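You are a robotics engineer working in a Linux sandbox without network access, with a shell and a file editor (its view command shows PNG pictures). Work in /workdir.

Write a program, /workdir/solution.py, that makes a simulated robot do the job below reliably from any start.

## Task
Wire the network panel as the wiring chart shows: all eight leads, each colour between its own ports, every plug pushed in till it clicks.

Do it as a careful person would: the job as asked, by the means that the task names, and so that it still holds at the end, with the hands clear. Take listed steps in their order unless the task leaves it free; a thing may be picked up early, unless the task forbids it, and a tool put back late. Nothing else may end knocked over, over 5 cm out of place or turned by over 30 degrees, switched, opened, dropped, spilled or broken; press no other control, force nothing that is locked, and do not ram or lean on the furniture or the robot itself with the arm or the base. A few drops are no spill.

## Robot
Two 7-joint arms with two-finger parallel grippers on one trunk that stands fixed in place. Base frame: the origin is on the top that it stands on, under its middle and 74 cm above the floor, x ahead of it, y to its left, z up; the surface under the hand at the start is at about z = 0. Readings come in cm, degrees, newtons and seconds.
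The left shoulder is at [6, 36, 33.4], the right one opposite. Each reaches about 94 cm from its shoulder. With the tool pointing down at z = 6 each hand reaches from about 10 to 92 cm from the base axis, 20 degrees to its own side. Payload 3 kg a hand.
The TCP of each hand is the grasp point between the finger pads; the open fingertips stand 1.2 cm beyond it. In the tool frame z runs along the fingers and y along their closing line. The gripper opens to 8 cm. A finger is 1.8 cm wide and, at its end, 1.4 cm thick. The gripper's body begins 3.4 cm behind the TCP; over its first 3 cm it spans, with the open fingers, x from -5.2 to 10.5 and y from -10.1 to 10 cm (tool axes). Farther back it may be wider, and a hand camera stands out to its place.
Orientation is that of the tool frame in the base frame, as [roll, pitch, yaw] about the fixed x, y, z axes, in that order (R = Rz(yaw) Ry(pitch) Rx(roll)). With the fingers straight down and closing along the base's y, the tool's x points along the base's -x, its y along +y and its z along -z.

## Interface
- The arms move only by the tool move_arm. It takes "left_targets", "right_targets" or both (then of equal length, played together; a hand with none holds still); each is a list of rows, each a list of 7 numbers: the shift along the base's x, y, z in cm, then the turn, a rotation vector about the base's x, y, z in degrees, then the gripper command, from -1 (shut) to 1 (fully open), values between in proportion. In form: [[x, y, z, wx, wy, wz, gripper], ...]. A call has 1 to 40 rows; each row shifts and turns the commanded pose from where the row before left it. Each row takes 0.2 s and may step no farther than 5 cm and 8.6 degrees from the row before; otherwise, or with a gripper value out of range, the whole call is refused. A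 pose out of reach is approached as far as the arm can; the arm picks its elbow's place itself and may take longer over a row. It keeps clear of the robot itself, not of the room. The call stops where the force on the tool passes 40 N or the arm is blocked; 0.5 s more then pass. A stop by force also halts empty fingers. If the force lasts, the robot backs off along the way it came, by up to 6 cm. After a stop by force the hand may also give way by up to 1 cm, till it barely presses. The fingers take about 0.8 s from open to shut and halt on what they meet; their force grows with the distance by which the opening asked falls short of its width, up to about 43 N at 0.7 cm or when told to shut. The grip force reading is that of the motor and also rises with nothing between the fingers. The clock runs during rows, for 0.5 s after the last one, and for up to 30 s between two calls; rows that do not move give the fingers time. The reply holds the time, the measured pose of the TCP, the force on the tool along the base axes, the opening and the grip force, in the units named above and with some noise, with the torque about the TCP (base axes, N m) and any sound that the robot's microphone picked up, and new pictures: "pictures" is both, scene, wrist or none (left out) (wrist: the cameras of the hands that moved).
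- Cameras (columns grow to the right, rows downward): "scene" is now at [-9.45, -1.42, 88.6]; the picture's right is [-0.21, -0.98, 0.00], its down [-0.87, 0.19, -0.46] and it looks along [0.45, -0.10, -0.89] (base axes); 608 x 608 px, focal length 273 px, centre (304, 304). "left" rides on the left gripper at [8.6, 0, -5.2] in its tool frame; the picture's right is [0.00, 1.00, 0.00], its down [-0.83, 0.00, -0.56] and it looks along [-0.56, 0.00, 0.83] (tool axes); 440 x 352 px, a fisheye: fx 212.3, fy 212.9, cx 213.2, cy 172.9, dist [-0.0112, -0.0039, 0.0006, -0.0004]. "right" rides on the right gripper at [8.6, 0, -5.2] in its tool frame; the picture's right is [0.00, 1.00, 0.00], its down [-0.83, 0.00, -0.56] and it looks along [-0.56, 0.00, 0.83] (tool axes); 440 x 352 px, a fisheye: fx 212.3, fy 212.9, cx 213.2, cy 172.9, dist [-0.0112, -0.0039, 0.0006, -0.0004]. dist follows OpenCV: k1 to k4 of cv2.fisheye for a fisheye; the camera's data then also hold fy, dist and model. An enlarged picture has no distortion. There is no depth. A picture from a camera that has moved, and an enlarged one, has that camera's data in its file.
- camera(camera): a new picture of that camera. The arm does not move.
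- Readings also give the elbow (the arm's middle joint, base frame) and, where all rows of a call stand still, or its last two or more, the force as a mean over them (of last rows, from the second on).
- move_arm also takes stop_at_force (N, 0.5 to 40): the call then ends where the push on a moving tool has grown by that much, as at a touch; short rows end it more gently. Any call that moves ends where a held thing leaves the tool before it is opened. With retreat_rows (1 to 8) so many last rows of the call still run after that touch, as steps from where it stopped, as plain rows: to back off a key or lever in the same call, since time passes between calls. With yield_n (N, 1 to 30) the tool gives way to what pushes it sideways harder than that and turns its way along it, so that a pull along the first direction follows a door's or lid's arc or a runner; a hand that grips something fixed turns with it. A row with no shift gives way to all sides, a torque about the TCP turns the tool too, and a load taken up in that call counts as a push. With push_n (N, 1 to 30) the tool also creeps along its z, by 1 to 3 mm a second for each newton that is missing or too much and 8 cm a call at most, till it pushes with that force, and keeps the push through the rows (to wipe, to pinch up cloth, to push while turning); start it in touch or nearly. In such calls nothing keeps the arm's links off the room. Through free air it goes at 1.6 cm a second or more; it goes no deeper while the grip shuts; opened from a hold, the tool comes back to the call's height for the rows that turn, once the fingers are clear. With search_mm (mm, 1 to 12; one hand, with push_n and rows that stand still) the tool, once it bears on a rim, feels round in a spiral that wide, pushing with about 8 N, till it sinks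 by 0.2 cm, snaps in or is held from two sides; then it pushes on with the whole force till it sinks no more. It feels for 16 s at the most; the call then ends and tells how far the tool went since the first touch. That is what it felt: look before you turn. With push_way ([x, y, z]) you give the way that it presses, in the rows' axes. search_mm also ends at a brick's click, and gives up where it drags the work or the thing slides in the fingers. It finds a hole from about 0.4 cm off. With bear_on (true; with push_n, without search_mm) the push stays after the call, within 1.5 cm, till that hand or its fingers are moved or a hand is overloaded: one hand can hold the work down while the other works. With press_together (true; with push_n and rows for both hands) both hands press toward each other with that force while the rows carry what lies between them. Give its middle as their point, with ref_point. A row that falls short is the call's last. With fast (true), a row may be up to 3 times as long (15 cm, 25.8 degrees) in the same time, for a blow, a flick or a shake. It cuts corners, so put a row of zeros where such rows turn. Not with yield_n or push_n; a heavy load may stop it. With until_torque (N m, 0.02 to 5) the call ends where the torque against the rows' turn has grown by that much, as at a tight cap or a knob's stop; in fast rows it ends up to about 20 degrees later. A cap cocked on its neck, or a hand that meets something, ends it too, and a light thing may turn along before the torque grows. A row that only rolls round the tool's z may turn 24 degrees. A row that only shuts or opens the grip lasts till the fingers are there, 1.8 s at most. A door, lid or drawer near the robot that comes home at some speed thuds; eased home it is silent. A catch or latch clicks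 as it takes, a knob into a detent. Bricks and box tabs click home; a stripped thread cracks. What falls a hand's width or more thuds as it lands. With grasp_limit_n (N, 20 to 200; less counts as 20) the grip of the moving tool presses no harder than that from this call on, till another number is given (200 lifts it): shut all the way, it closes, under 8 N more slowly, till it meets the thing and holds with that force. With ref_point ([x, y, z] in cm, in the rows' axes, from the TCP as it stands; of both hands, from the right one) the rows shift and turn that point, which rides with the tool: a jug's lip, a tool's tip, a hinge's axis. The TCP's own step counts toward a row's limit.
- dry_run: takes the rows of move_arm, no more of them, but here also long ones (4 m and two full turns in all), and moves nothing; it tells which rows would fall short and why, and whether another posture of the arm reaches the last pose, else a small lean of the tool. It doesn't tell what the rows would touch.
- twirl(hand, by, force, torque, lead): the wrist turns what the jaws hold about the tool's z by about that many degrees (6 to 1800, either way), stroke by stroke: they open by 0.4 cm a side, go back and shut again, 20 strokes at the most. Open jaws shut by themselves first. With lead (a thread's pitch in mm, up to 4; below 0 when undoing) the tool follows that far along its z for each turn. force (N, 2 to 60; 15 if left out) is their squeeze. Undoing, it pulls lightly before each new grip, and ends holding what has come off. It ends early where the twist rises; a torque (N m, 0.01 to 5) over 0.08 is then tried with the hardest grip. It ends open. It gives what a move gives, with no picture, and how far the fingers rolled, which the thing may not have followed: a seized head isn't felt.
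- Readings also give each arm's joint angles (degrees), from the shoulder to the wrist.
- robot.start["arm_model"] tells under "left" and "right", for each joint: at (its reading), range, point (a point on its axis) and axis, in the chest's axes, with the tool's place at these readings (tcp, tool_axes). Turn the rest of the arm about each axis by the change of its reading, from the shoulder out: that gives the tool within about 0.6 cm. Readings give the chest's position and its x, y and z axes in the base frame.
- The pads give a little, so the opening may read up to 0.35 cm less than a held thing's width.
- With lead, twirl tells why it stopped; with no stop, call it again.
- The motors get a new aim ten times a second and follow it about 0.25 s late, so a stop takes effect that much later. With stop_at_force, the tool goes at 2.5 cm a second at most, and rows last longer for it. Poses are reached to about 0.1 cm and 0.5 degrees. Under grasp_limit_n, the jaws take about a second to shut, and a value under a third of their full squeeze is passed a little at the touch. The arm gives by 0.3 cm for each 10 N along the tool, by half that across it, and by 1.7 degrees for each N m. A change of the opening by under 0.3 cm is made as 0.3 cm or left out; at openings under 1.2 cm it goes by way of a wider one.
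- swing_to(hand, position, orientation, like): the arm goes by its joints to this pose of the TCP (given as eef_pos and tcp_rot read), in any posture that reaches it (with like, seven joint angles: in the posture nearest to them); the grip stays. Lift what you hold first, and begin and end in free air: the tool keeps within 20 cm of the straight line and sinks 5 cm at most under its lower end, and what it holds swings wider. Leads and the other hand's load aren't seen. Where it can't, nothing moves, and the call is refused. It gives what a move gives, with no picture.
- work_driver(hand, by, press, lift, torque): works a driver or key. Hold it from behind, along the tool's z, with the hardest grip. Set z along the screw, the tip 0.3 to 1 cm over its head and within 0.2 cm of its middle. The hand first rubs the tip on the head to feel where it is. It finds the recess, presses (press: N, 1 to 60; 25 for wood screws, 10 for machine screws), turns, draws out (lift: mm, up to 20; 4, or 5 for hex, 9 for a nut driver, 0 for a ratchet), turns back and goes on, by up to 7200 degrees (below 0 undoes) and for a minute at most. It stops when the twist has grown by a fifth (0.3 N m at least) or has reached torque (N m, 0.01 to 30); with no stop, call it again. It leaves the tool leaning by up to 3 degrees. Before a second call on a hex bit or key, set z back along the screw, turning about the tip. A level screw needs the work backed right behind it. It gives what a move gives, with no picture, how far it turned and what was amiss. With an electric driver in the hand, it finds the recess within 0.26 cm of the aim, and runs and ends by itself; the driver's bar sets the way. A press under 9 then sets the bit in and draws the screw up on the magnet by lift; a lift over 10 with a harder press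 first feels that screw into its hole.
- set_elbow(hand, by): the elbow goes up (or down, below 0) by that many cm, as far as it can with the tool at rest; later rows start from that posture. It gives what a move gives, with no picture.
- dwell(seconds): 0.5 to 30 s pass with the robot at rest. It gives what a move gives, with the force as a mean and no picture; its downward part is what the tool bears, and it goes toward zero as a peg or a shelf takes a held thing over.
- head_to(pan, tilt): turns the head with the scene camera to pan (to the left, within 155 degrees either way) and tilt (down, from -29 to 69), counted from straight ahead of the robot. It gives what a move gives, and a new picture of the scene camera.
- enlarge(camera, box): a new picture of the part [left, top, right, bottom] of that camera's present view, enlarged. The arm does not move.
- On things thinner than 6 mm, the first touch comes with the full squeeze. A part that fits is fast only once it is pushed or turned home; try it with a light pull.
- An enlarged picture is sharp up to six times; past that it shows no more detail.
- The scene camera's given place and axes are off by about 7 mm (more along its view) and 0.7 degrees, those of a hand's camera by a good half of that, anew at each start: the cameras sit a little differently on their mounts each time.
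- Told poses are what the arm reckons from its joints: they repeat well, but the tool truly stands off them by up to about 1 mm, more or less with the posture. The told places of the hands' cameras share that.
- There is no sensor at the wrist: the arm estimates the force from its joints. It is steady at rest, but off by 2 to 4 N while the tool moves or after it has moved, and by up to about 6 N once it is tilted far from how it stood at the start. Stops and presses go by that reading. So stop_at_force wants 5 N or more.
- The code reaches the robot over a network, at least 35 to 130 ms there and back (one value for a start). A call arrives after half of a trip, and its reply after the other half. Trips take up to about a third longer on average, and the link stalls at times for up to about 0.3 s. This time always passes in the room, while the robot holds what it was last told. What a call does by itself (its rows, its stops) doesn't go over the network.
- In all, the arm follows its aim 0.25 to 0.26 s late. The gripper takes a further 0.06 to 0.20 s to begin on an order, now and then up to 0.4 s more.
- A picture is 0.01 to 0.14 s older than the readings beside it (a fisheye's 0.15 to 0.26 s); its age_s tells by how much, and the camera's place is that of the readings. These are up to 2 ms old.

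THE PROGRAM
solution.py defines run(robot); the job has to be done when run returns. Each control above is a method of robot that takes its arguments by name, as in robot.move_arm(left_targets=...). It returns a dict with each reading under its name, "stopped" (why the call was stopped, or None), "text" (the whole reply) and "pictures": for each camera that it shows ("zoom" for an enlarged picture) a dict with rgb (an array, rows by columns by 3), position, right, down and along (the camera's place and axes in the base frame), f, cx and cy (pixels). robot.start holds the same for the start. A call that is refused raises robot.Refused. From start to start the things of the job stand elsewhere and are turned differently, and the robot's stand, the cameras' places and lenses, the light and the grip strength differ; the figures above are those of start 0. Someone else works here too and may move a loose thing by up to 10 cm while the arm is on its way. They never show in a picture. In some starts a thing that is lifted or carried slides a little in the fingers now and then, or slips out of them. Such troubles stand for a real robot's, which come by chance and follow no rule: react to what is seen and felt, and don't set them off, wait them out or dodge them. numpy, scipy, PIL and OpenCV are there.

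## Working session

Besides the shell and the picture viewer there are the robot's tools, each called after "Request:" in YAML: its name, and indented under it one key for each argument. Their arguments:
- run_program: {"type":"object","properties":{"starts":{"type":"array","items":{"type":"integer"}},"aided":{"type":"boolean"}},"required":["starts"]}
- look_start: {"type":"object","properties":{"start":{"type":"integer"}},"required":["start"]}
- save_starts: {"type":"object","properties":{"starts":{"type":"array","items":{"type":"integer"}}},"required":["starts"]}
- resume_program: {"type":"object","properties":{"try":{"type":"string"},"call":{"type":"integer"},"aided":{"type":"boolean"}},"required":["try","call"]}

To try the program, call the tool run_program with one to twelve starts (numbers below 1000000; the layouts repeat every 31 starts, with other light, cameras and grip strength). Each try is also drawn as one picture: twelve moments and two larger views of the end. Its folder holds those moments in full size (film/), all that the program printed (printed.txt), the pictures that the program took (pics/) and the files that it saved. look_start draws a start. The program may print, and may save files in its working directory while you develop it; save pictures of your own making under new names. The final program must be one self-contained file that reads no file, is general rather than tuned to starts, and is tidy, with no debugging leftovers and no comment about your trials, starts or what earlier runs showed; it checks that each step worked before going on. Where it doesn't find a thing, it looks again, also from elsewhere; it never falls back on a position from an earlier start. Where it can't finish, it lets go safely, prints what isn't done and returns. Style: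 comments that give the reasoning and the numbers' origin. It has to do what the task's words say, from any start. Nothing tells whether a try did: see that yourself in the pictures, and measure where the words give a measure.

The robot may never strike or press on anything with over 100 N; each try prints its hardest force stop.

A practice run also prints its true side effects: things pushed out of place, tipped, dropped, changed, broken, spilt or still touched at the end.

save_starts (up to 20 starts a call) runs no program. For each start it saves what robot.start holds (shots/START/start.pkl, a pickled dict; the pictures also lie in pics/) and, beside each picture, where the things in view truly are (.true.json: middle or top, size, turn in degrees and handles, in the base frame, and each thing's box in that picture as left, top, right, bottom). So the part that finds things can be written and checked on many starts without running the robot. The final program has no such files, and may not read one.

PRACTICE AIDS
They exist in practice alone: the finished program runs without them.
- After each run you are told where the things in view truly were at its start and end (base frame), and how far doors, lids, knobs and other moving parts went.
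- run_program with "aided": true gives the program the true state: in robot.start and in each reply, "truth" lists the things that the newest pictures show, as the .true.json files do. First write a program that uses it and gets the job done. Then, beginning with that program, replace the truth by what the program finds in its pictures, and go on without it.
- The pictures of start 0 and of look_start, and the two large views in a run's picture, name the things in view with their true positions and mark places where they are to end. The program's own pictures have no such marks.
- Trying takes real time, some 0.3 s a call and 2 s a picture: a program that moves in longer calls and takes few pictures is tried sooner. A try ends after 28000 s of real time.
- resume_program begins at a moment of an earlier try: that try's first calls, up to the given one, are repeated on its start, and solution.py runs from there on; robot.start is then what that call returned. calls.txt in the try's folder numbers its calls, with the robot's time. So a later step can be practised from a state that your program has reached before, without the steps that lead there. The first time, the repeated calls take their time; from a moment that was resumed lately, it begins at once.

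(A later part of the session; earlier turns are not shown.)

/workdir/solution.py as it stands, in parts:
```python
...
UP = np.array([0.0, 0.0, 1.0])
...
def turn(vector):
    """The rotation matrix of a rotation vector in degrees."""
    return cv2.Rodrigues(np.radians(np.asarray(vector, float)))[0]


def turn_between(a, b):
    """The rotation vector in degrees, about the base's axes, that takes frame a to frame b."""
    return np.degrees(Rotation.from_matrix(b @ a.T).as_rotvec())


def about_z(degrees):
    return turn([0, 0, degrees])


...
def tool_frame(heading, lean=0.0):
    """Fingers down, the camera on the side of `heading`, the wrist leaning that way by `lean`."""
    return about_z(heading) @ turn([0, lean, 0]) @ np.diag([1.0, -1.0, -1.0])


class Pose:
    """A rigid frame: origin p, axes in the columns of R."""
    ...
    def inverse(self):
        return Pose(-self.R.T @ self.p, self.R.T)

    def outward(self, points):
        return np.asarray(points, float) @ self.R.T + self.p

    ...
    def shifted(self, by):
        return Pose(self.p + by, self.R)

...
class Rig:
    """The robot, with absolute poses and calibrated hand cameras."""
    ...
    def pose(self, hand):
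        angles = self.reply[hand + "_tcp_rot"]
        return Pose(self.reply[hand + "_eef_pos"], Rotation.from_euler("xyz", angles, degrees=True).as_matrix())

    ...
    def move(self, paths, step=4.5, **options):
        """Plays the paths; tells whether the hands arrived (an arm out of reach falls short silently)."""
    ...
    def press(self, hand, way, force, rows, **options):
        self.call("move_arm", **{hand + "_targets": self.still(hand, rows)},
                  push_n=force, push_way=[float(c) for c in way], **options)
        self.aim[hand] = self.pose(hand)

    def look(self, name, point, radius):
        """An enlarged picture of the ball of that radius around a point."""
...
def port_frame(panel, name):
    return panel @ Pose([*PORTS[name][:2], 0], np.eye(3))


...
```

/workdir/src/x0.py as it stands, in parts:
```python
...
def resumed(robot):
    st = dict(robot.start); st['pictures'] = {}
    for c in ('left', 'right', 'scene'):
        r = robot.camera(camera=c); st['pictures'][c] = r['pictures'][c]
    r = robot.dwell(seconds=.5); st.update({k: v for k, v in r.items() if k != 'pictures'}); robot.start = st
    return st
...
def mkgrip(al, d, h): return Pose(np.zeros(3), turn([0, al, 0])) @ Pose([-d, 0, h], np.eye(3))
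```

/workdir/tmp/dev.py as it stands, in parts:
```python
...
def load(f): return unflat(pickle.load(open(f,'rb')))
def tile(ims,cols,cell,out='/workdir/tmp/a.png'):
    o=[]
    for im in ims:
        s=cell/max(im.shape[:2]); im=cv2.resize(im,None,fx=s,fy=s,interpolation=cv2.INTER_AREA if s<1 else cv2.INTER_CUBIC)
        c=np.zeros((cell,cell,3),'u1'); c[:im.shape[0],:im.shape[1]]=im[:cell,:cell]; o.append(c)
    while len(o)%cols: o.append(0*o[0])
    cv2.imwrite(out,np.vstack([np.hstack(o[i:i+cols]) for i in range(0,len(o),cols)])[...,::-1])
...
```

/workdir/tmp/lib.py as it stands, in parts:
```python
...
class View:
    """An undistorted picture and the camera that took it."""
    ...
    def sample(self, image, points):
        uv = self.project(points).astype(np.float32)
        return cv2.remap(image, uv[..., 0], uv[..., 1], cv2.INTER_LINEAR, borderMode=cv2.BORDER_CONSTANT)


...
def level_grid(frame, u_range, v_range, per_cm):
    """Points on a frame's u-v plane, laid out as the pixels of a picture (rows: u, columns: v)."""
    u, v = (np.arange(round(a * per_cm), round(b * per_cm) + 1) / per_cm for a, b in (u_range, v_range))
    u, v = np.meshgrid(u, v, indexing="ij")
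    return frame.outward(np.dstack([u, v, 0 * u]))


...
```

```bash
cd /workdir && cat runs/014_start2/printed.txt | cut -c1-200; ls runs/014_start2 runs/014_start2/pics runs/014_start2/film; grep -n "" runs/013_start2/printed.txt | cut -c1-200 | head -90
```

```text
Y 0 0 0 0 [ 0.03  0.   -0.26] [-0.  -0.1 -0.1] F[2.5, 0.9, 1.2] t216.9 []
    yield [ 0.2  -0.08 -0.22] [ 0.2 -0.2 -0.2] F[2.9, 0.2, 19.8] t219.1 []
    search [-0.03 -0.02  0.87] [-0.9  2.4 -0.1] F[2.0, 2.4, 1.0] t232.7 []
    yield [-0.03 -0.04  0.92] [-0.7  2.2 -0.1] F[-0.1, 1.2, 20.6] t234.9 []
    yield [-0.02 -0.05  0.92] [-0.6  2.2 -0.1] F[-0.9, 0.6, 24.3] t237.1 []
Y 0.15 0 0 0 [ 0.15 -0.04 -0.25] [ 0.2 -0.2 -0.1] F[2.3, 1.0, -0.6] t239.7 []
    yield [-0.03 -0.04  1.08] [ 0.2 -0.5 -0.4] F[-0.1, 0.8, 18.0] t241.9 []
    yield [-0.03 -0.04  1.08] [ 0.3 -0.5 -0.4] F[1.3, -0.3, 20.7] t244.1 []
    yield [-0.02 -0.04  1.08] [ 0.3 -0.4 -0.4] F[1.4, -0.1, 20.7] t246.3 []
Y -0.15 0 0 0 [-0.17 -0.   -0.17] [ 0.2 -0.1 -0.2] F[2.5, 1.3, -0.8] t248.9 []
    yield [-0.04 -0.05  1.07] [ 0.4 -0.  -0.4] F[0.9, -2.2, 22.1] t251.1 []
    yield [-0.04 -0.05  1.08] [ 0.6 -0.  -0.4] F[1.1, 0.4, 21.4] t253.2 []
    yield [-0.04 -0.05  1.08] [ 0.6 -0.  -0.4] F[1.0, 0.5, 21.5] t255.4 []
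Y 0 0.15 0 0 [ 0.02  0.18 -0.18] [-0.2 -0.2  0.1] F[2.9, 0.9, 0.4] t258.0 []
    yield [0.01 0.17 0.09] [-0.9 -0.8  0. ] F[0.4, 1.2, 18.4] t260.2 []
    search [-0.07 -0.05  1.06] [ 0.5  0.2 -0.3] F[2.8, -0.8, 1.3] t265.1 []
    yield [-0.06 -0.06  1.08] [ 0.7 -0.  -0.4] F[0.4, -1.0, 21.8] t267.3 []
    yield [-0.06 -0.06  1.08] [ 0.7 -0.  -0.4] F[0.4, -1.2, 22.0] t269.5 []
Y 0.3 0 0 0 [ 0.31  0.01 -0.26] [-0.2  0.4 -0.3] F[2.1, 1.9, 0.1] t272.1 []
    yield [ 0.31 -0.01  0.1 ] [ 0.   0.1 -0.3] F[0.3, 1.0, 18.4] t274.3 []
    search [-0.05 -0.07  1.16] [ 1.7 -0.7  0.4] F[1.4, 1.3, 1.6] t278.8 []
    yield [-0.05 -0.08  1.2 ] [ 2.  -1.3  0.1] F[0.4, 1.2, 21.0] t281.0 []
    yield [-0.05 -0.08  1.21] [ 2.  -1.4  0.2] F[0.2, 0.9, 21.2] t283.2 []
Y -0.3 0.1 0 0 [-0.29  0.03 -0.19] [ 0.2 -0.1 -0.1] F[2.7, 2.2, -0.6] t285.8 []
    yield [-0.04 -0.02  1.08] [ 0.3 -0.1  0.1] F[3.2, 1.5, 18.1] t288.0 []
    yield [-0.04 -0.02  1.09] [ 0.5 -0.2 -0. ] F[2.3, 0.9, 20.9] t290.2 []
    yield [-0.05 -0.02  1.1 ] [ 0.5 -0.3 -0. ] F[1.5, 0.4, 24.4] t292.4 []
Y 0 0 4 0 [-0.02  0.01 -0.2 ] [-0.2  4.   0.2] F[1.6, 1.3, 0.9] t294.9 []
    yield [-0.03 -0.04  0.84] [-0.3  3.4 -0.1] F[-0.6, 0.8, 19.4] t297.1 []
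    yield [-0.03 -0.04  0.88] [-0.3  3.4 -0.1] F[0.6, 0.1, 21.2] t299.3 []
    yield [-0.02 -0.04  0.92] [-0.3  3.4 -0.1] F[0.9, -0.1, 21.4] t301.5 []
Y 0 0 -4 0 [-0.04  0.05 -0.25] [-0.1 -4.1 -0.1] F[2.4, 1.4, 0.0] t304.1 []
    yield [-0.08 -0.04  0.92] [-0.1 -4.5 -0.1] F[-1.5, 0.6, 17.7] t306.3 []
    yield [-0.11 -0.04  1.01] [-0.1 -4.4 -0.1] F[-0.4, 0.0, 20.9] t308.5 []
    yield [-0.13 -0.04  1.17] [-0.1 -4.2 -0.1] F[-0.8, -0.1, 20.8] t310.7 []
Y 0 0 0 4 [-0.02  0.03 -0.19] [-0.2  0.2  4.2] F[1.2, 1.2, 0.6] t313.3 []
    yield [-0.07 -0.02  0.38] [ 0.  -0.6  3.3] F[-1.4, 1.1, 21.2] t315.4 []
    yield [-0.07 -0.02  0.38] [ 0.  -0.6  3.2] F[-1.2, 1.1, 21.4] t317.6 []
    yield [-0.07 -0.02  0.38] [ 0.  -0.6  3.2] F[-1.2, 1.0, 21.2] t319.8 []
S 0 0 0 0 [ 0.   -0.08 -0.24] [0.2 0.  0.2] F[1.9, 1.6, -0.6] t322.4 []
    search [-0.05 -0.04  1.1 ] [ 0.6 -0.9 -0.1] F[2.5, 1.4, 0.9] t326.1 []
    yield [-0.07 -0.02  1.14] [ 1.3 -2.  -0.1] F[-0.6, 1.1, 20.8] t328.3 []
    yield [-0.07 -0.03  1.15] [ 1.4 -1.9 -0.1] F[1.0, 0.9, 21.1] t330.5 []
S 0.2 0 0 0 [ 0.18 -0.01 -0.21] [-0.2  0.1  0. ] F[2.2, 2.1, 0.3] t333.1 []
    search [-0.04 -0.06  1.16] [ 0.3 -1.7  0.1] F[1.5, 0.2, 1.1] t337.1 []
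    yield [-0.05 -0.06  1.17] [ 0.4 -2.2 -0.1] F[-0.6, 0.3, 21.2] t339.3 []
    yield [-0.05 -0.06  1.18] [ 0.4 -2.2 -0.1] F[-0.8, 0.2, 21.4] t341.5 []
S -0.2 0.1 0 0 [-0.18  0.1  -0.19] [0.1 0.1 0.1] F[2.5, 1.6, -0.5] t344.1 []
    search [-0.04 -0.05  1.12] [ 0.7 -0.4  0.2] F[2.2, 1.3, 0.5] t347.9 []
    yield [-0.04 -0.08  1.16] [ 1.3 -2.  -0.1] F[-0.6, -2.0, 24.0] t350.1 []
    yield [-0.03 -0.08  1.17] [ 1.4 -1.8 -0.1] F[2.1, -1.9, 20.1] t352.3 []
S 0.1 0 -4 2 [ 0.14 -0.02 -0.19] [-0.  -3.8  1.8] F[1.8, 1.2, 0.2] t355.0 []
    search [-0.06 -0.04  0.77] [ 0.5 -5.1  0. ] F[2.0, 1.5, 0.6] t360.1 []
    yield [-0.07 -0.05  0.79] [ 0.5 -5.6  0. ] F[0.1, 1.4, 21.5] t362.2 []
    yield [-0.08 -0.03  0.81] [ 0.5 -5.6  0. ] F[0.1, 1.4, 21.2] t364.4 []
runs/014_start2:
calls.txt
film
film.png
pics
printed.txt
solution.py

runs/014_start2/film:
00_0s.png
01_24s.png
02_48s.png
03_67s.png
04_88s.png
05_121s.png
06_159s.png
07_192s.png
08_214s.png
09_260s.png
10_326s.png
11_366s.png

runs/014_start2/pics:
135_left.json
135_left.png
136_right.json
136_right.png
137_scene.json
137_scene.png
1:left [-0.12 -0.15 -0.27 -0.09  0.23  0.2 ] [32.61 -8.45  3.39] -1.08 56
2:right [ 0.08  0.31  0.13 -0.13 -0.33 -0.18] [32.57 -8.45  3.36] -1.24 53
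3:far [3.794e+01 1.000e-02 1.500e-01] stopped in row 9 (left hand): the force on the tool passed its limit at 40 N (the readings are from after the stop); the commanded pose is now the measured one
4:back [1.96 0.04 0.23]
5:white w 1.52
6:white right hang [44.05 29.87 13.18] axis [-1.   1.4] twist -4.3 0.87 0.88
7:  sides {1: np.float32(0.8546138), -1: np.float32(0.002046681)}
8:  before True alpha 32.1 roll -16.7 twist 2.4 tcp [ 0.01 -0.17 -1.82] 0.51
9:  held 1.52 alpha 27.9 roll 0.1 twist -1.2 tcp [ 0.34  0.03 -2.24] 0.31
10:swap True
11:  in hand right 1.52 alpha 29.2 roll -0.1 twist 0.4 tcp [ 0.6   0.01 -2.34] 0.39
12:white left hang [44.21 30.99 12.3 ] axis [-0.7 -5. ] twist -7.9 0.88 0.78
13:  sides {1: np.float32(0.5566346), -1: np.float32(0.37467515)}
14:  before True alpha 32.4 roll -15.9 twist 0.5 tcp [ 0.44 -0.13 -2.35] 0.34
15:  held 0.0 alpha 34.0 roll -0.7 twist 3.3 tcp [ 0.34 -0.05 -2.08] 0.13
16:level True
17:over True
18:  hover [33.09, 6.32, 8.78] [179.5, 33.9, 1.7] [-0.3, 1.6, 3.1]  []
19:  in hand left 0.0 alpha 31.0 roll -1.2 twist 3.7 tcp [-0.03 -0.06 -2.08] 0.09
20:  tip [-0.11  0.03 -0.13]
21:  search [-0.01 -0.22  1.41] [32.86, 6.6, 4.96] [179.2, 31.3, 6.3] [-4.5, 9.2, 13.2]  []
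22:over True
23:  hover [33.27, -1.66, 8.98] [179.9, 29.3, -1.0] [1.5, 0.7, -1.1]  []
24:  in hand right 1.52 alpha 30.8 roll -0.7 twist 5.5 tcp [ 0.47 -0.09 -2.23] 0.45
25:  tip [ 0.02  0.02 -0.15]
26:  search [ 0.08 -0.08  0.06] [33.24, -1.45, 6.43] [177.9, 30.3, 1.6] [0.5, 1.6, 4.2] stopped in row 8 (right hand): it sank and bears again, or i []
27:  push [ 0.1  -0.07  0.15] [33.29, -1.45, 6.34] [177.8, 30.7, 1.6] [-3.1, -2.4, 23.9]  []
28:  push [ 0.1  -0.07  0.16] [33.29, -1.45, 6.33] [177.8, 30.7, 1.6] [-2.9, -2.5, 23.6]  []
29:  push [ 0.11 -0.07  0.16] [33.3, -1.45, 6.33] [177.8, 30.7, 1.5] [-2.8, -2.4, 23.6]  []
30:yellow w 1.43
31:yellow right hang [43.87 30.09 13.18] axis [-1.8  3.6] twist -7.1 0.81 0.6
32:  sides {1: np.float32(0.41209903), -1: np.float32(0.0)}
33:  before True alpha 34.6 roll -17.1 twist 0.4 tcp [ 0.46 -0.07 -1.96] 0.83
34:  held 1.45 alpha 34.0 roll -0.0 twist 0.6 tcp [ 0.53  0.   -2.06] 0.66
35:swap True
36:  in hand right 1.45 alpha 33.6 roll 0.5 twist -3.0 tcp [ 0.55  0.08 -2.12] 0.64
37:yellow left hang [43.91 30.93 12.41] axis [-1.3 -4.1] twist -7.9 0.84 0.58
38:  sides {1: np.float32(0.3822604), -1: np.float32(0.0)}
39:  before True alpha 35.8 roll -16.7 twist -3.3 tcp [ 1.38 -0.07 -1.64] 0.87
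40:  held 1.4 alpha 39.8 roll -2.8 twist -1.1 tcp [ 1.08 -0.08 -1.87] 0.39
41:level True
42:over True
43:  hover [45.22, 7.87, 8.86] [176.0, 38.9, -5.2] [-1.2, 2.4, 3.0]  []
44:  in hand left 1.4 alpha 40.1 roll -1.0 twist -2.5 tcp [ 1.74  0.01 -1.87] 0.46
45:  tip [ 0.06  0.09 -0.01]
46:  search [ 0.22 -0.01  0.7 ] [46.0, 7.77, 5.89] [178.7, 38.7, -5.5] [-1.5, 2.3, 4.9] stopped in row 8 (left hand): it sank and bears again, or is []
47:  push [0.27 0.02 0.74] [46.06, 7.73, 5.85] [178.9, 38.9, -5.4] [-6.1, 5.9, 22.5]  []
48:  push [0.27 0.03 0.74] [46.06, 7.73, 5.85] [178.8, 38.9, -5.4] [-3.7, 5.2, 21.8]  []
49:  push [0.28 0.03 0.74] [46.07, 7.73, 5.85] [178.8, 38.9, -5.4] [-4.4, 6.0, 24.6]  []
50:over True
51:  hover [33.07, -5.2, 9.23] [-179.3, 33.5, -3.8] [1.2, 1.9, -0.7]  []
52:  in hand right 1.45 alpha 34.3 roll -0.4 twist 4.9 tcp [ 0.59 -0.05 -2.09] 0.5
53:  tip [-0.12 -0.01 -0.27]
54:  search [-0.28 -0.01  0.3 ] [33.04, -4.94, 6.43] [178.7, 35.8, 3.2] [2.1, 0.5, 2.2] stopped in row 8 (right hand): it sank and bears again, or i []
55:  push [-0.26 -0.02  0.31] [33.07, -4.92, 6.42] [178.4, 36.1, 2.9] [-2.3, -2.4, 22.4]  []
56:  push [-0.26 -0.02  0.31] [33.08, -4.91, 6.42] [178.3, 36.2, 2.8] [-2.6, -2.7, 25.8]  []
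57:  push [-0.26 -0.03  0.32] [33.08, -4.9, 6.41] [178.3, 36.2, 2.8] [-2.1, -2.3, 22.4]  []
58:black w 1.06
59:black right hang [44.02 29.73 13.23] axis [-1.1  3.5] twist 22.5 0.86 0.62
60:  sides {1: np.float32(0.3205827), -1: np.float32(0.23070686)}
61:  before True alpha 32.7 roll -15.4 twist 2.2 tcp [-0.02 -0.26 -1.75] 0.46
62:  held 1.08 alpha 34.9 roll 0.1 twist -0.6 tcp [ 0.48  0.02 -1.92] 0.41
63:swap True
64:  in hand right 1.08 alpha 31.4 roll -0.2 twist -0.5 tcp [ 0.56  0.02 -2.  ] 0.43
65:black left hang [43.72 30.78 12.3 ] axis [-2.2 -5. ] twist -14.5 0.85 0.83
66:  sides {1: np.float32(0.3895534), -1: np.float32(0.002653133)}
67:  before True alpha 31.8 roll -15.9 twist 16.0 tcp [ 0.36 -0.28 -2.05] 0.44
68:  held 0.0 alpha 31.2 roll -0.3 twist 0.1 tcp [-0.07 -0.01 -1.85] 0.16
69:level True
70:over True
71:  hover [43.96, 4.05, 8.59] [179.4, 31.3, -1.4] [-1.3, 2.3, 3.5]  []
72:  in hand left 0.0 alpha 30.5 roll -0.1 twist 0.1 tcp [-0.21 -0.01 -1.73] 0.08
73:  tip [ 0.01 -0.01 -0.14]
74:  search [ 0.27 -0.46  1.09] [44.12, 4.49, 4.98] [179.8, 30.7, 0.3] [-4.4, 3.6, 11.0]  []
75:over True
76:  hover [44.52, -3.34, 8.69] [179.6, 31.4, -2.1] [2.4, 0.9, -1.1]  []
77:  in hand right 1.08 alpha 31.0 roll -0.1 twist 0.6 tcp [ 0.53 -0.02 -1.98] 0.43
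78:  tip [ 0.03 -0.04 -0.08]
79:  search [-0.16 -0.08  0.99] [44.35, -3.2, 5.29] [179.9, 32.8, -0.5] [0.7, 1.5, 2.0] stopped in row 8 (right hand): it sank and bears again, or i ['heard: snap']
```

```bash
cd /workdir && cat runs/010_start0/printed.txt | cut -c1-220 | tail -50; cat runs/007_start0/printed.txt | cut -c1-220 | tail -30
```

```text
94.9 left [38.74, 4.42, 8.13] [-179.9, 45.1, -1.0] op 1.07 F [-0.8, -0.9, 0.5] None []
try 0.1 0 0
96.2 left [38.91, 4.29, 6.54] [-179.9, 44.8, -1.5] op 1.07 F [1.0, -1.1, -1.3] None []
98.6 left [38.89, 4.3, 5.82] [179.9, 45.0, -1.3] op 1.07 F [1.2, -0.6, -2.3] stopped in row 9 (left hand): the force on the tool changed by as much as was asked; the commanded pose now lies on the row's line, as far alon
   depth 0.33
100.2 left [38.98, 4.36, 7.69] [179.9, 45.0, -1.3] op 1.07 F [0.6, -1.5, 0.6] None []
try 0.2 0 0
101.5 left [38.96, 4.37, 6.52] [179.9, 45.0, -1.3] op 1.07 F [1.0, 0.0, 0.2] None []
103.8 left [38.89, 4.32, 5.9] [179.9, 45.1, -1.3] op 1.07 F [1.1, -1.4, 3.0] stopped in row 9 (left hand): the force on the tool changed by as much as was asked; the commanded pose now lies on the row's line, as far alon
   depth 0.25
105.5 left [38.91, 4.37, 7.63] [179.9, 45.0, -1.3] op 1.07 F [0.1, -0.6, -1.4] None []
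try -0.1 0 0
106.7 left [38.74, 4.41, 6.55] [179.9, 45.0, -1.3] op 1.07 F [1.8, -3.2, 0.1] None []
109.1 left [38.85, 4.31, 5.96] [179.9, 44.9, -1.3] op 1.07 F [2.8, -2.3, 2.8] stopped in row 9 (left hand): the force on the tool changed by as much as was asked; the commanded pose now lies on the row's line, as far alo
   depth 0.19
110.7 left [38.7, 4.38, 7.67] [179.9, 45.0, -1.3] op 1.07 F [2.4, -0.4, -0.2] None []
try -0.2 0 0
111.9 left [38.59, 4.41, 6.57] [179.9, 45.0, -1.3] op 1.07 F [0.4, -0.9, 0.8] None []
113.8 left [38.74, 4.34, 6.05] [179.8, 44.9, -1.3] op 1.07 F [3.0, -1.9, 1.0] stopped in row 6 (left hand): the force on the tool changed by as much as was asked; the commanded pose now lies on the row's line, as far alo
   depth 0.1
115.4 left [38.63, 4.35, 7.81] [179.9, 45.0, -1.3] op 1.07 F [2.1, 0.0, -1.0] None []
try 0 0.15 0
116.6 left [38.79, 4.57, 6.56] [-179.5, 44.9, -0.6] op 1.07 F [1.1, -0.5, 0.3] None []
118.7 left [38.77, 4.36, 6.09] [-180.0, 45.1, -1.0] op 1.07 F [-0.3, -2.6, 2.4] stopped in row 7 (left hand): the force on the tool changed by as much as was asked; the commanded pose now lies on the row's line, as far a
   depth 0.06
120.3 left [38.73, 4.59, 7.79] [-179.8, 45.1, -0.8] op 1.07 F [-0.3, -1.0, -0.3] None []
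try 0 -0.15 0
121.5 left [38.82, 4.16, 6.56] [-179.8, 45.0, -1.3] op 1.07 F [0.7, -0.4, 1.2] None []
123.7 left [38.87, 4.18, 6.03] [-179.8, 45.0, -1.3] op 1.07 F [0.1, 1.3, 0.6] stopped in row 8 (left hand): the force on the tool changed by as much as was asked; the commanded pose now lies on the row's line, as far alo
   depth 0.12
125.3 left [38.81, 4.19, 7.84] [-179.8, 45.1, -1.3] op 1.07 F [0.4, -1.2, 0.2] None []
try 0 0 5
126.5 left [38.99, 4.33, 6.44] [179.5, 49.8, -1.0] op 1.07 F [-0.1, 0.8, 0.3] None []
128.9 left [39.0, 4.35, 5.72] [179.6, 50.0, -1.5] op 1.07 F [0.9, 0.5, 0.8] stopped in row 9 (left hand): the force on the tool changed by as much as was asked; the commanded pose now lies on the row's line, as far along
   depth 0.33
130.5 left [39.0, 4.34, 7.56] [179.6, 50.1, -1.5] op 1.07 F [0.9, -0.2, 1.2] None []
try 0 0 -5
131.9 left [38.58, 4.39, 6.6] [-179.9, 40.0, -1.2] op 1.07 F [0.4, -1.2, 0.2] None []
134.1 left [38.55, 4.33, 5.99] [-179.9, 40.1, -1.1] op 1.07 F [-0.8, -1.7, 3.7] stopped in row 8 (left hand): the force on the tool changed by as much as was asked; the commanded pose now lies on the row's line, as far a
   depth 0.23
135.7 left [38.54, 4.35, 7.73] [-179.9, 40.0, -1.2] op 1.07 F [0.4, -1.7, -0.4] None []
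try 0.35 0 0
136.9 left [39.18, 4.39, 6.49] [-179.6, 45.0, -0.7] op 1.07 F [1.6, -0.9, 0.8] None []
138.9 left [39.22, 4.4, 6.11] [-179.6, 45.0, -0.7] op 1.07 F [2.0, -1.5, 0.6] stopped in row 6 (left hand): the force on the tool changed by as much as was asked; the commanded pose now lies on the row's line, as far alo
   depth 0.04
144.6 left [38.92, 4.34, 5.55] [-179.6, 46.9, -0.1] op 1.07 F [1.3, -0.8, 4.1] stopped in row 8 (left hand): it sank and bears again, or is held from two sides; the commanded pose is now the measured one ['the left tool 
   depth 0.6
146.1 left [38.89, 4.33, 5.81] [-179.6, 46.9, -0.1] op 2.09 F [0.6, 0.2, 0.9] None []
147.3 left [42.47, 4.3, 9.14] [-179.6, 46.9, 0.0] op 2.09 F [-0.8, -1.0, 0.6] None []
148.9 left [42.47, 9.25, 23.02] [-179.6, 46.9, 0.0] op 2.09 F [-0.3, -1.4, -1.6] None []
2.0 right [39.98, -50.01, 31.96] [179.9, -0.1, -179.9] op 8.0 F [-0.5, 0.1, -0.4] None []
5.0 left [55.03, 38.09, 15.02] [-179.9, 0.1, 89.9] op 8.0 F [-1.5, -0.6, -0.5] None []
8.1 left [55.0, 37.96, 15.0] [-179.9, -0.2, 0.0] op 8.0 F [-0.4, -2.1, -1.3] None []
12.5 left [55.03, 38.0, 15.05] [180.0, -44.7, 0.1] op 3.22 F [-3.1, -2.2, -0.7] None []
13.9 left [57.98, 37.99, 3.38] [179.8, -45.2, 0.0] op 3.22 F [-3.7, -0.8, -2.5] None []
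17.1 left [58.01, 38.04, 1.48] [179.8, -45.2, 0.0] op 3.22 F [-1.7, -1.2, -0.6] stopped in row 13 (left hand): the force on the tool changed by as much as was asked; the commanded pose now lies on the row's line, as far 
18.1 left [57.97, 37.92, 4.97] [179.8, -45.2, 0.1] op 3.22 F [-3.9, -1.1, -3.6] None []
19.7 left [58.14, 38.1, 3.72] [179.7, -51.2, 0.1] op 3.22 F [-4.3, -2.1, -3.3] None []
20.5 left [58.13, 38.13, 3.71] [179.7, -51.2, 0.1] op 3.22 F [-4.2, -1.9, -3.2] None []
21.5 left [58.0, 37.95, 5.02] [179.6, -51.2, 0.2] op 3.22 F [-3.1, -1.1, -2.8] None []
22.3 left [58.01, 38.05, 4.85] [179.6, -52.0, -0.3] op 3.22 F [-2.7, -2.2, -3.2] None []
25.0 left [58.17, 38.1, 3.45] [179.3, -51.0, -0.1] op 3.22 F [-2.7, -2.9, -1.3] None []
26.0 left [58.0, 37.99, 4.92] [179.3, -51.0, -0.1] op 3.22 F [-2.9, -1.6, -3.0] None []
28.0 left [54.46, 20.76, 7.59] [179.9, -45.0, 11.9] op 3.22 F [-3.1, -2.1, -2.9] None []
31.3 left [54.48, 20.8, 1.54] [179.8, -45.0, 12.0] op 3.22 F [-2.8, -1.8, -3.3] None []
33.6 left [54.48, 20.8, 1.53] [179.8, -45.0, 11.9] op 1.42 F [-3.1, -1.8, -3.1] None []
35.1 left [54.4, 20.77, 11.6] [179.9, -45.0, 11.9] op 1.42 F [-4.7, -2.5, -3.3] None []
38.8 left [41.79, 14.18, 14.11] [-179.9, 45.0, -1.0] op 1.42 F [0.7, 0.2, 0.0] None []
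40.5 left [38.77, 8.18, 9.08] [-179.8, 44.9, -1.0] op 1.42 F [0.8, -1.0, -0.4] None []
42.0 left [38.79, 8.16, 6.9] [-179.8, 44.9, -1.0] op 1.42 F [1.7, -1.0, 1.0] None []
44.2 left [38.7, 8.11, 6.1] [179.5, 45.1, -1.5] op 1.42 F [-1.7, -2.7, 1.7] stopped in row 8 (left hand): the force on the tool changed by as much as was asked; the commanded pose now lies on the row's line, as far along
46.6 left [38.73, 8.11, 4.99] [179.4, 45.5, -1.6] op 1.42 F [-5.8, 0.3, 14.6] None ['heard: snap']
48.2 left [38.81, 8.14, 4.91] [179.4, 45.1, -1.6] op 2.12 F [0.8, -0.8, 0.8] None []
49.4 left [42.28, 8.04, 8.5] [179.4, 45.1, -1.6] op 2.12 F [1.7, -1.2, -0.3] None []
51.4 left [42.3, 13.05, 28.56] [179.3, 45.1, -1.6] op 2.12 F [0.2, -0.9, -0.3] None []
```

```bash
cd /workdir && head -60 runs/010_start0/printed.txt | cut -c1-200 | grep -n -i -E "try|depth|snap|pop" | head -40; grep -n -i -E "snap|pop" runs/008_start0/printed.txt | cut -c1-200
cat > src/x4.py <<'EOF'
def run(robot):
    resumed(robot); rig = Rig(robot); h = 'right'; rig.opening[h] = 0
    panel = Pose([32.57, -8.45, 3.36], about_z(-1.15)); L = 1.3
    grip = mkgrip(33.7, .35, 2.1)
    def rel():
        p = seat.inverse() @ rig.pose(h) @ grip
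        return f"{p.outward([0, 0, L]).round(2)} {turn_between(np.eye(3), p.R).round(1)} F{rig.reply[h+'_ft_force']} T{rig.reply[h+'_wrist_torque']} t{rig.reply['clock']} {rig.sounds}"
    for port, head in [('ROUTER WAN', 0), ('ROUTER LAN 1', 0), ('ROUTER WAN', -180)]:
        seat = port_frame(panel, port) @ Pose(np.zeros(3), tool_frame(head))
        tip = Pose([0, 0, L], np.eye(3))
        G = seat @ Pose([-.03, -.04, -.2], np.eye(3)) @ tip.inverse() @ grip.inverse()
        if head:
            T = rig.pose(h)
            print(rig.move({h: [T.shifted(6*UP), Pose(G.p+8*UP, tool_frame(-90, 20)), G.shifted(6*UP)]}))
        print(rig.move({h: [G.shifted(1.8*UP), G]}, step=1.5)); rig.sounds.clear(); print(port, head, rel())
        for f in (20, 25, 30, 30):
            rig.press(h, -UP, f, 8, yield_n=3); print('    yield', f, rel())
            if rig.sounds: break
        rig.look(h, seat.p+UP, 3); rig.look('scene', seat.p+UP, 10)
        rig.move({h: [rig.pose(h).shifted(2*UP)]}, step=.7); print('  out', rel())
EOF
cat src/[a-w]_*.py src/x0.py src/x4.py > solution.py
```

```text
11:try 0.1 0 0
14:   depth 0.12
16:try 0.2 0 0
19:   depth 0.06
21:try -0.1 0 0
24:   depth 0.74
26:try -0.2 0 0
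29:   depth 0.15
31:try 0 0.15 0
34:   depth 0.01
36:try 0 -0.15 0
39:   depth 0.2
41:try 0 0 5
44:   depth 0.16
46:try 0 0 -5
49:   depth 0.63
51:try 0.35 0 0
54:   depth 0.02
56:   depth 1.34
31:68.8 left [38.65, 8.16, 5.01] [179.6, 44.9, -1.2] op 1.42 F [-3.9, -3.8, 12.8] None ['heard: snap']
37:79.5 left [38.72, 8.13, 5.97] [-179.8, 45.4, -0.9] op 1.42 F [-6.2, -5.4, -0.2] None ['heard: pop']
```

Request:
resume_program:
  try: "013_start2"
  call: 108

```text
start 2: the program ran to its end; ended at 253 s after 26 calls; force stops 0; side effects: np yellow lead a is still touched; picture: runs/015_start2/film.png
truly, at the start (base frame, cm): yellow network lead middle [38.0, 16.5, 0.2]; yellow network plug middle [25.6, 17.4, 0.7], turned -94.0 degrees; yellow network plug middle [50.3, 15.6, 0.7], turned -94.0 degrees; white usb lead middle [37.1, 21.2, 0.2]; white usb plug middle [24.8, 21.9, 0.5], turned -93.0 degrees; white usb plug middle [49.2, 20.5, 0.5], turned -93.0 degrees; black power lead middle [44.4, 24.4, 0.2]; black power plug middle [32.3, 25.9, 0.6], turned -97.0 degrees; black power plug middle [56.5, 22.8, 0.6], turned -97.0 degrees; black power lead middle [33.1, 31.7, 0.2]; black power plug middle [20.8, 31.9, 0.6], turned -91.0 degrees; black power plug middle [45.2, 31.4, 0.6], turned -91.0 degrees; blue network lead middle [31.6, -31.0, 0.3]; blue network plug middle [19.6, -28.1, 0.7], turned -103.0 degrees; blue network plug middle [43.7, -33.8, 0.7], turned -103.0 degrees; green network lead middle [32.3, -36.4, 0.2]
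truly, at the end (base frame, cm): yellow network lead middle [39.1, -1.6, 10.0]; yellow network plug middle [33.0, -5.1, 6.9], turned -91.0 degrees; yellow network plug middle [43.9, 7.6, 5.3], turned -90.0 degrees; white usb lead middle [26.2, -4.0, 3.1]; white usb plug middle [31.3, -4.1, 4.3], turned 82.0 degrees; white usb plug middle [31.4, 1.6, 1.5], turned 70.0 degrees; black power lead middle [44.5, 24.4, 0.2]; black power plug middle [32.3, 25.9, 0.6], turned -97.0 degrees; black power plug middle [56.6, 22.8, 0.6], turned -97.0 degrees; black power lead middle [33.1, 31.7, 0.2]; black power plug middle [20.8, 31.9, 0.6], turned -91.0 degrees; black power plug middle [45.2, 31.4, 0.6], turned -91.0 degrees; green network plug middle [44.5, -38.5, 0.7], turned -100.0 degrees; black power lead middle [42.8, -49.4, 0.2]; black power plug middle [55.0, -50.4, 0.6], turned -95.0 degrees; network panel middle [37.0, -8.4, 1.7], turned -91.0 degrees
True
ROUTER WAN 0 [ 0.06 -0.08 -0.25] [ 0.2 -0.  -0.1] F[2.7, 0.5, 3.3] T[0.09, 0.27, 0.38] t216.9 []
    yield 20 [ 0.39 -0.11 -0.12] [0.5 0.2 0.1] F[6.3, 1.0, 17.3] T[0.23, 0.21, 0.25] t219.1 []
    yield 25 [ 0.68 -0.07  0.04] [-0.3  0.3 -0. ] F[2.4, 1.3, 27.0] T[0.07, 0.19, 0.24] t221.3 []
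    yield 30 [ 0.67 -0.07  0.04] [-0.3  0.2 -0. ] F[1.5, 0.7, 30.6] T[0.03, 0.24, 0.24] t223.5 []
    yield 30 [ 0.68 -0.07  0.04] [-0.3  0.2 -0. ] F[1.5, 0.7, 30.5] T[0.04, 0.26, 0.23] t225.7 []
  out [ 0.3   0.1  -1.11] [-0.4  0.2 -0. ] F[2.8, 1.8, -0.7] T[0.0, 0.22, 0.12] t227.3 []
True
ROUTER LAN 1 0 [ 0.01  0.03 -0.23] [-0.4  0.2  0.1] F[2.5, 2.1, 0.0] T[-0.04, 0.18, 0.5] t229.5 []
    yield 20 [-0.06 -0.02  1.37] [-0.3 -0.4 -0.3] F[1.1, 0.8, 15.4] T[-0.15, 0.41, 0.56] t231.7 ['heard: snap']
  out [-0.04 -0.04 -0.22] [-0.3  0.  -0.3] F[2.6, 3.0, -1.1] T[0.07, 0.23, 0.17] t233.3 ['heard: snap', 'heard: pop']
True
True
ROUTER WAN -180 [-0.03 -0.11 -0.22] [0.1 0.2 0.4] F[2.6, 0.1, 14.4] T[0.38, -0.02, 0.56] t242.1 []
    yield 20 [-0.11 -0.12 -0.2 ] [0.1 0.2 0.4] F[3.0, 0.5, 20.5] T[0.33, -0.02, 0.48] t244.2 []
    yield 25 [-0.09 -0.12 -0.18] [0.1 0.2 0.5] F[3.5, 0.1, 23.8] T[0.11, 0.0, 0.45] t246.4 []
    yield 30 [-0.39 -0.1   0.06] [ 0.2 -0.8  0.2] F[2.8, 1.0, 31.3] T[0.03, -0.36, 0.43] t248.7 []
    yield 30 [-0.39 -0.09  0.06] [ 0.2 -0.8  0.3] F[1.1, 0.8, 30.0] T[0.09, -0.26, 0.53] t250.9 []
  out [-0.33 -0.07 -0.98] [ 0.2 -0.3  0.2] F[0.4, 1.9, -1.9] T[0.21, 0.04, 0.28] t252.6 []
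```

```bash
cd /workdir
cat > src/x4.py <<'EOF'
def run(robot):
    resumed(robot); rig = Rig(robot); h = 'right'; rig.opening[h] = 0
    panel = Pose([32.57, -8.45, 3.36], about_z(-1.15)); L = 1.3
    grip = mkgrip(33.7, .35, 2.1)
    def rel():
        p = seat.inverse() @ rig.pose(h) @ grip
        return f"{p.outward([0, 0, L]).round(2)} {turn_between(np.eye(3), p.R).round(1)} F{rig.reply[h+'_ft_force']} t{rig.reply['clock']} {rig.sounds}"
    first = True
    for port, head, du, dv, da, dt in [('ROUTER LAN 1', 0, 0,0,4,0), ('ROUTER LAN 1', 0, 0,0,-4,0), ('ROUTER LAN 1', 0, 0,0,0,2.5), ('ROUTER LAN 1', 0, .15,.1,2,-2), ('ROUTER LAN 1', 0, 0,0,7,0),('ROUTER LAN 1', -180, 0,0,0,0)]:
        seat = port_frame(panel, port) @ Pose(np.zeros(3), tool_frame(head))
        tip = Pose([0, 0, L], np.eye(3))
        G = seat @ Pose([du, dv, -.2], turn([0, da, dt])) @ tip.inverse() @ grip.inverse()
        T = rig.pose(h)
        if first: rig.move({h: [T.shifted(3*UP)]}); first = False
        if head:
            print(rig.move({h: [T.shifted(6*UP), Pose(G.p+8*UP, tool_frame(-90, 20)), G.shifted(6*UP)]}))
        rig.move({h: [G.shifted(1.8*UP), G]}, step=1.5); rig.sounds.clear(); print(port, head, du, dv, da, dt, rel())
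        for f in (20, 25, 30):
            rig.press(h, -UP, f, 8, yield_n=3); print('    yield', f, rel())
            if rig.sounds: break
        if not rig.sounds:
            rig.press(h, -UP, 25, 4, search_mm=3); print('    search', rel())
        rig.move({h: [rig.pose(h).shifted(2.5*UP)]}, step=.7); print('  out', rel())
EOF
cat src/[a-w]_*.py src/x0.py src/x4.py > solution.py
```

```text
(no output)
```

Request:
resume_program:
  try: "013_start2"
  call: 108

```text
start 2: the program ran to its end; ended at 306 s after 37 calls; force stops 0; side effects: np yellow lead a is still touched; picture: runs/016_start2/film.png
truly, at the start (base frame, cm): yellow network lead middle [38.0, 16.5, 0.2]; yellow network plug middle [25.6, 17.4, 0.7], turned -94.0 degrees; yellow network plug middle [50.3, 15.6, 0.7], turned -94.0 degrees; white usb lead middle [37.1, 21.2, 0.2]; white usb plug middle [24.8, 21.9, 0.5], turned -93.0 degrees; white usb plug middle [49.2, 20.5, 0.5], turned -93.0 degrees; black power lead middle [44.4, 24.4, 0.2]; black power plug middle [32.3, 25.9, 0.6], turned -97.0 degrees; black power plug middle [56.5, 22.8, 0.6], turned -97.0 degrees; black power lead middle [33.1, 31.7, 0.2]; black power plug middle [20.8, 31.9, 0.6], turned -91.0 degrees; black power plug middle [45.2, 31.4, 0.6], turned -91.0 degrees; blue network lead middle [31.6, -31.0, 0.3]; blue network plug middle [19.6, -28.1, 0.7], turned -103.0 degrees; blue network plug middle [43.7, -33.8, 0.7], turned -103.0 degrees; green network lead middle [32.3, -36.4, 0.2]
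truly, at the end (base frame, cm): yellow network lead middle [37.5, -9.8, 6.2]; yellow network plug middle [32.4, -11.8, 6.6], turned -90.0 degrees; yellow network plug middle [41.1, 1.0, 4.1], turned -169.0 degrees; white usb lead middle [26.2, -3.7, 3.1]; white usb plug middle [32.0, -4.1, 4.3], turned 75.0 degrees; black power lead middle [44.5, 24.4, 0.2]; black power plug middle [32.3, 25.9, 0.6], turned -97.0 degrees; black power plug middle [56.6, 22.8, 0.6], turned -97.0 degrees; black power lead middle [33.1, 31.7, 0.2]; black power plug middle [20.8, 31.9, 0.6], turned -91.0 degrees; black power plug middle [45.2, 31.4, 0.6], turned -91.0 degrees; blue network lead middle [31.6, -31.0, 0.3]; blue network plug middle [43.7, -33.8, 0.7], turned -103.0 degrees; green network lead middle [32.3, -36.4, 0.2]; green network plug middle [44.5, -38.5, 0.7], turned -100.0 degrees; black power lead middle [41.2, -41.0, 0.2]
-0.07  0.75] [-0.1  3.9 -0.4] F[0.7, 0.6, 18.9] t221.2 []
    yield 25 [ 0.03 -0.05  0.86] [-0.1  3.9 -0.4] F[1.8, -0.4, 22.1] t223.4 []
    yield 30 [ 0.03 -0.05  0.88] [-0.1  3.8 -0.3] F[0.4, -0.9, 28.9] t225.6 []
    search [ 0.07 -0.03  0.86] [ 1.1  3.  -0.6] F[2.1, 1.3, 0.5] t230.7 []
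  out [ 0.03 -0.08 -1.6 ] [ 1.1  3.1 -0.7] F[1.5, 2.0, -2.5] t232.3 []
ROUTER LAN 1 0 0 0 -4 0 [-0.   -0.03 -0.13] [ 0.1 -3.9 -0.2] F[1.5, 2.6, -0.8] t233.7 []
    yield 20 [-0.02 -0.06  0.73] [ 0.3 -5.4 -0.8] F[0.0, 1.3, 20.1] t235.9 []
    yield 25 [-0.02 -0.07  0.74] [ 0.4 -5.3 -0.9] F[1.2, 3.3, 22.9] t238.1 []
    yield 30 [-0.02 -0.07  0.77] [ 0.3 -5.5 -1. ] F[-0.1, 2.4, 29.9] t240.2 []
    search [ 0.07 -0.03  1.36] [ 0.3  0.4 -3.9] F[1.3, 2.1, 1.2] t254.6 ['heard: snap']
  out [ 0.04 -0.03 -1.1 ] [ 0.4  0.5 -3.9] F[2.1, 0.9, -1.1] t256.2 ['heard: snap', 'heard: pop']
ROUTER LAN 1 0 0 0 0 2.5 [-0.05  0.01 -0.13] [-0.   0.2  2.3] F[1.8, 1.5, 0.5] t257.6 []
    yield 20 [ 0.   -0.04  0.33] [-0.1 -0.9  2. ] F[-0.5, 3.0, 19.6] t259.8 []
    yield 25 [ 0.05 -0.07  0.48] [-0.2 -0.8  1.8] F[2.0, 2.3, 19.3] t262.0 []
    yield 30 [ 0.04 -0.04  1.39] [-0.2 -0.7  2.1] F[-0.6, 0.9, 30.7] t264.2 ['heard: snap']
  out [-0.13  0.09 -0.27] [-0.2 -0.7  2.1] F[1.9, 1.2, -1.6] t265.8 ['heard: snap', 'heard: pop']
ROUTER LAN 1 0 0.15 0.1 2 -2 [ 0.1  -0.01 -0.16] [ 0.   2.  -2.1] F[1.9, 1.7, -0.3] t267.3 []
    yield 20 [ 0.04 -0.06  0.44] [-0.1  1.9 -1.9] F[-0.3, 1.6, 16.1] t269.6 []
    yield 25 [ 0.08 -0.06  0.98] [ 0.   1.5 -1.9] F[-1.7, 1.3, 23.4] t271.8 []
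    yield 30 [ 0.08 -0.04  1.4 ] [ 0.4  1.7 -2.6] F[-0.8, -0.2, 28.7] t274.0 ['heard: snap']
  out [-0.08  0.03 -0.28] [ 0.4  2.2 -2.6] F[1.7, 1.4, -0.9] t275.6 ['heard: snap', 'heard: pop']
ROUTER LAN 1 0 0 0 7 0 [-0.04  0.04 -0.14] [-0.3  6.7 -0. ] F[1.4, 2.1, 0.8] t277.2 []
    yield 20 [ 0.09 -0.03  0.72] [-0.2  6.5 -0.3] F[-0.1, 2.5, 17.7] t279.4 []
    yield 25 [ 0.09 -0.04  0.77] [-0.2  6.5 -0.2] F[0.6, 1.0, 24.2] t281.6 []
    yield 30 [ 0.12 -0.04  0.83] [-0.3  6.3 -0.2] F[-0.9, 0.3, 31.4] t283.8 []
    search [ 0.19 -0.09  0.87] [ 2.6  6.8 -0.2] F[2.4, 2.1, -0.4] t292.9 []
  out [ 0.16 -0.1  -1.54] [ 2.7  7.1 -0.1] F[2.6, 1.0, -1.0] t294.7 []
True
ROUTER LAN 1 -180 0 0 0 0 [ 0.07  0.01 -0.05] [ 0.2  0.4 -0.2] F[0.6, 1.0, -0.1] t302.5 []
    yield 20 [0.16 0.04 1.4 ] [0.1 0.1 0. ] F[1.6, 1.9, 10.3] t304.7 ['heard: snap']
  out [ 0.17  0.01 -0.73] [ 0.1  0.2 -0.1] F[0.2, 0.1, -1.6] t306.3 ['heard: snap', 'heard: pop']
```

```bash
cd /workdir
cat > tmp/t7.py <<'EOF'
from dev import *
ims=[]
for n in range(20):
    st=pickle.load(open(f'/workdir/shots/{n}/start.pkl','rb')); v=View(st['pictures']['scene'])
    g=level_grid(Pose([0,0,.5],np.eye(3)),(8,72),(-68,52),4)
    im=v.sample(v.rgb,g)[::-1,::-1].copy(); cv2.putText(im,str(n),(3,14),0,.5,(255,0,255),1); ims.append(im)
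cv2.imwrite('/workdir/tmp/a.png',np.vstack([np.hstack(ims[i:i+4]) for i in range(0,20,4)])[...,::-1])
EOF
cd tmp && python t7.py
```

```text
(no output)
```

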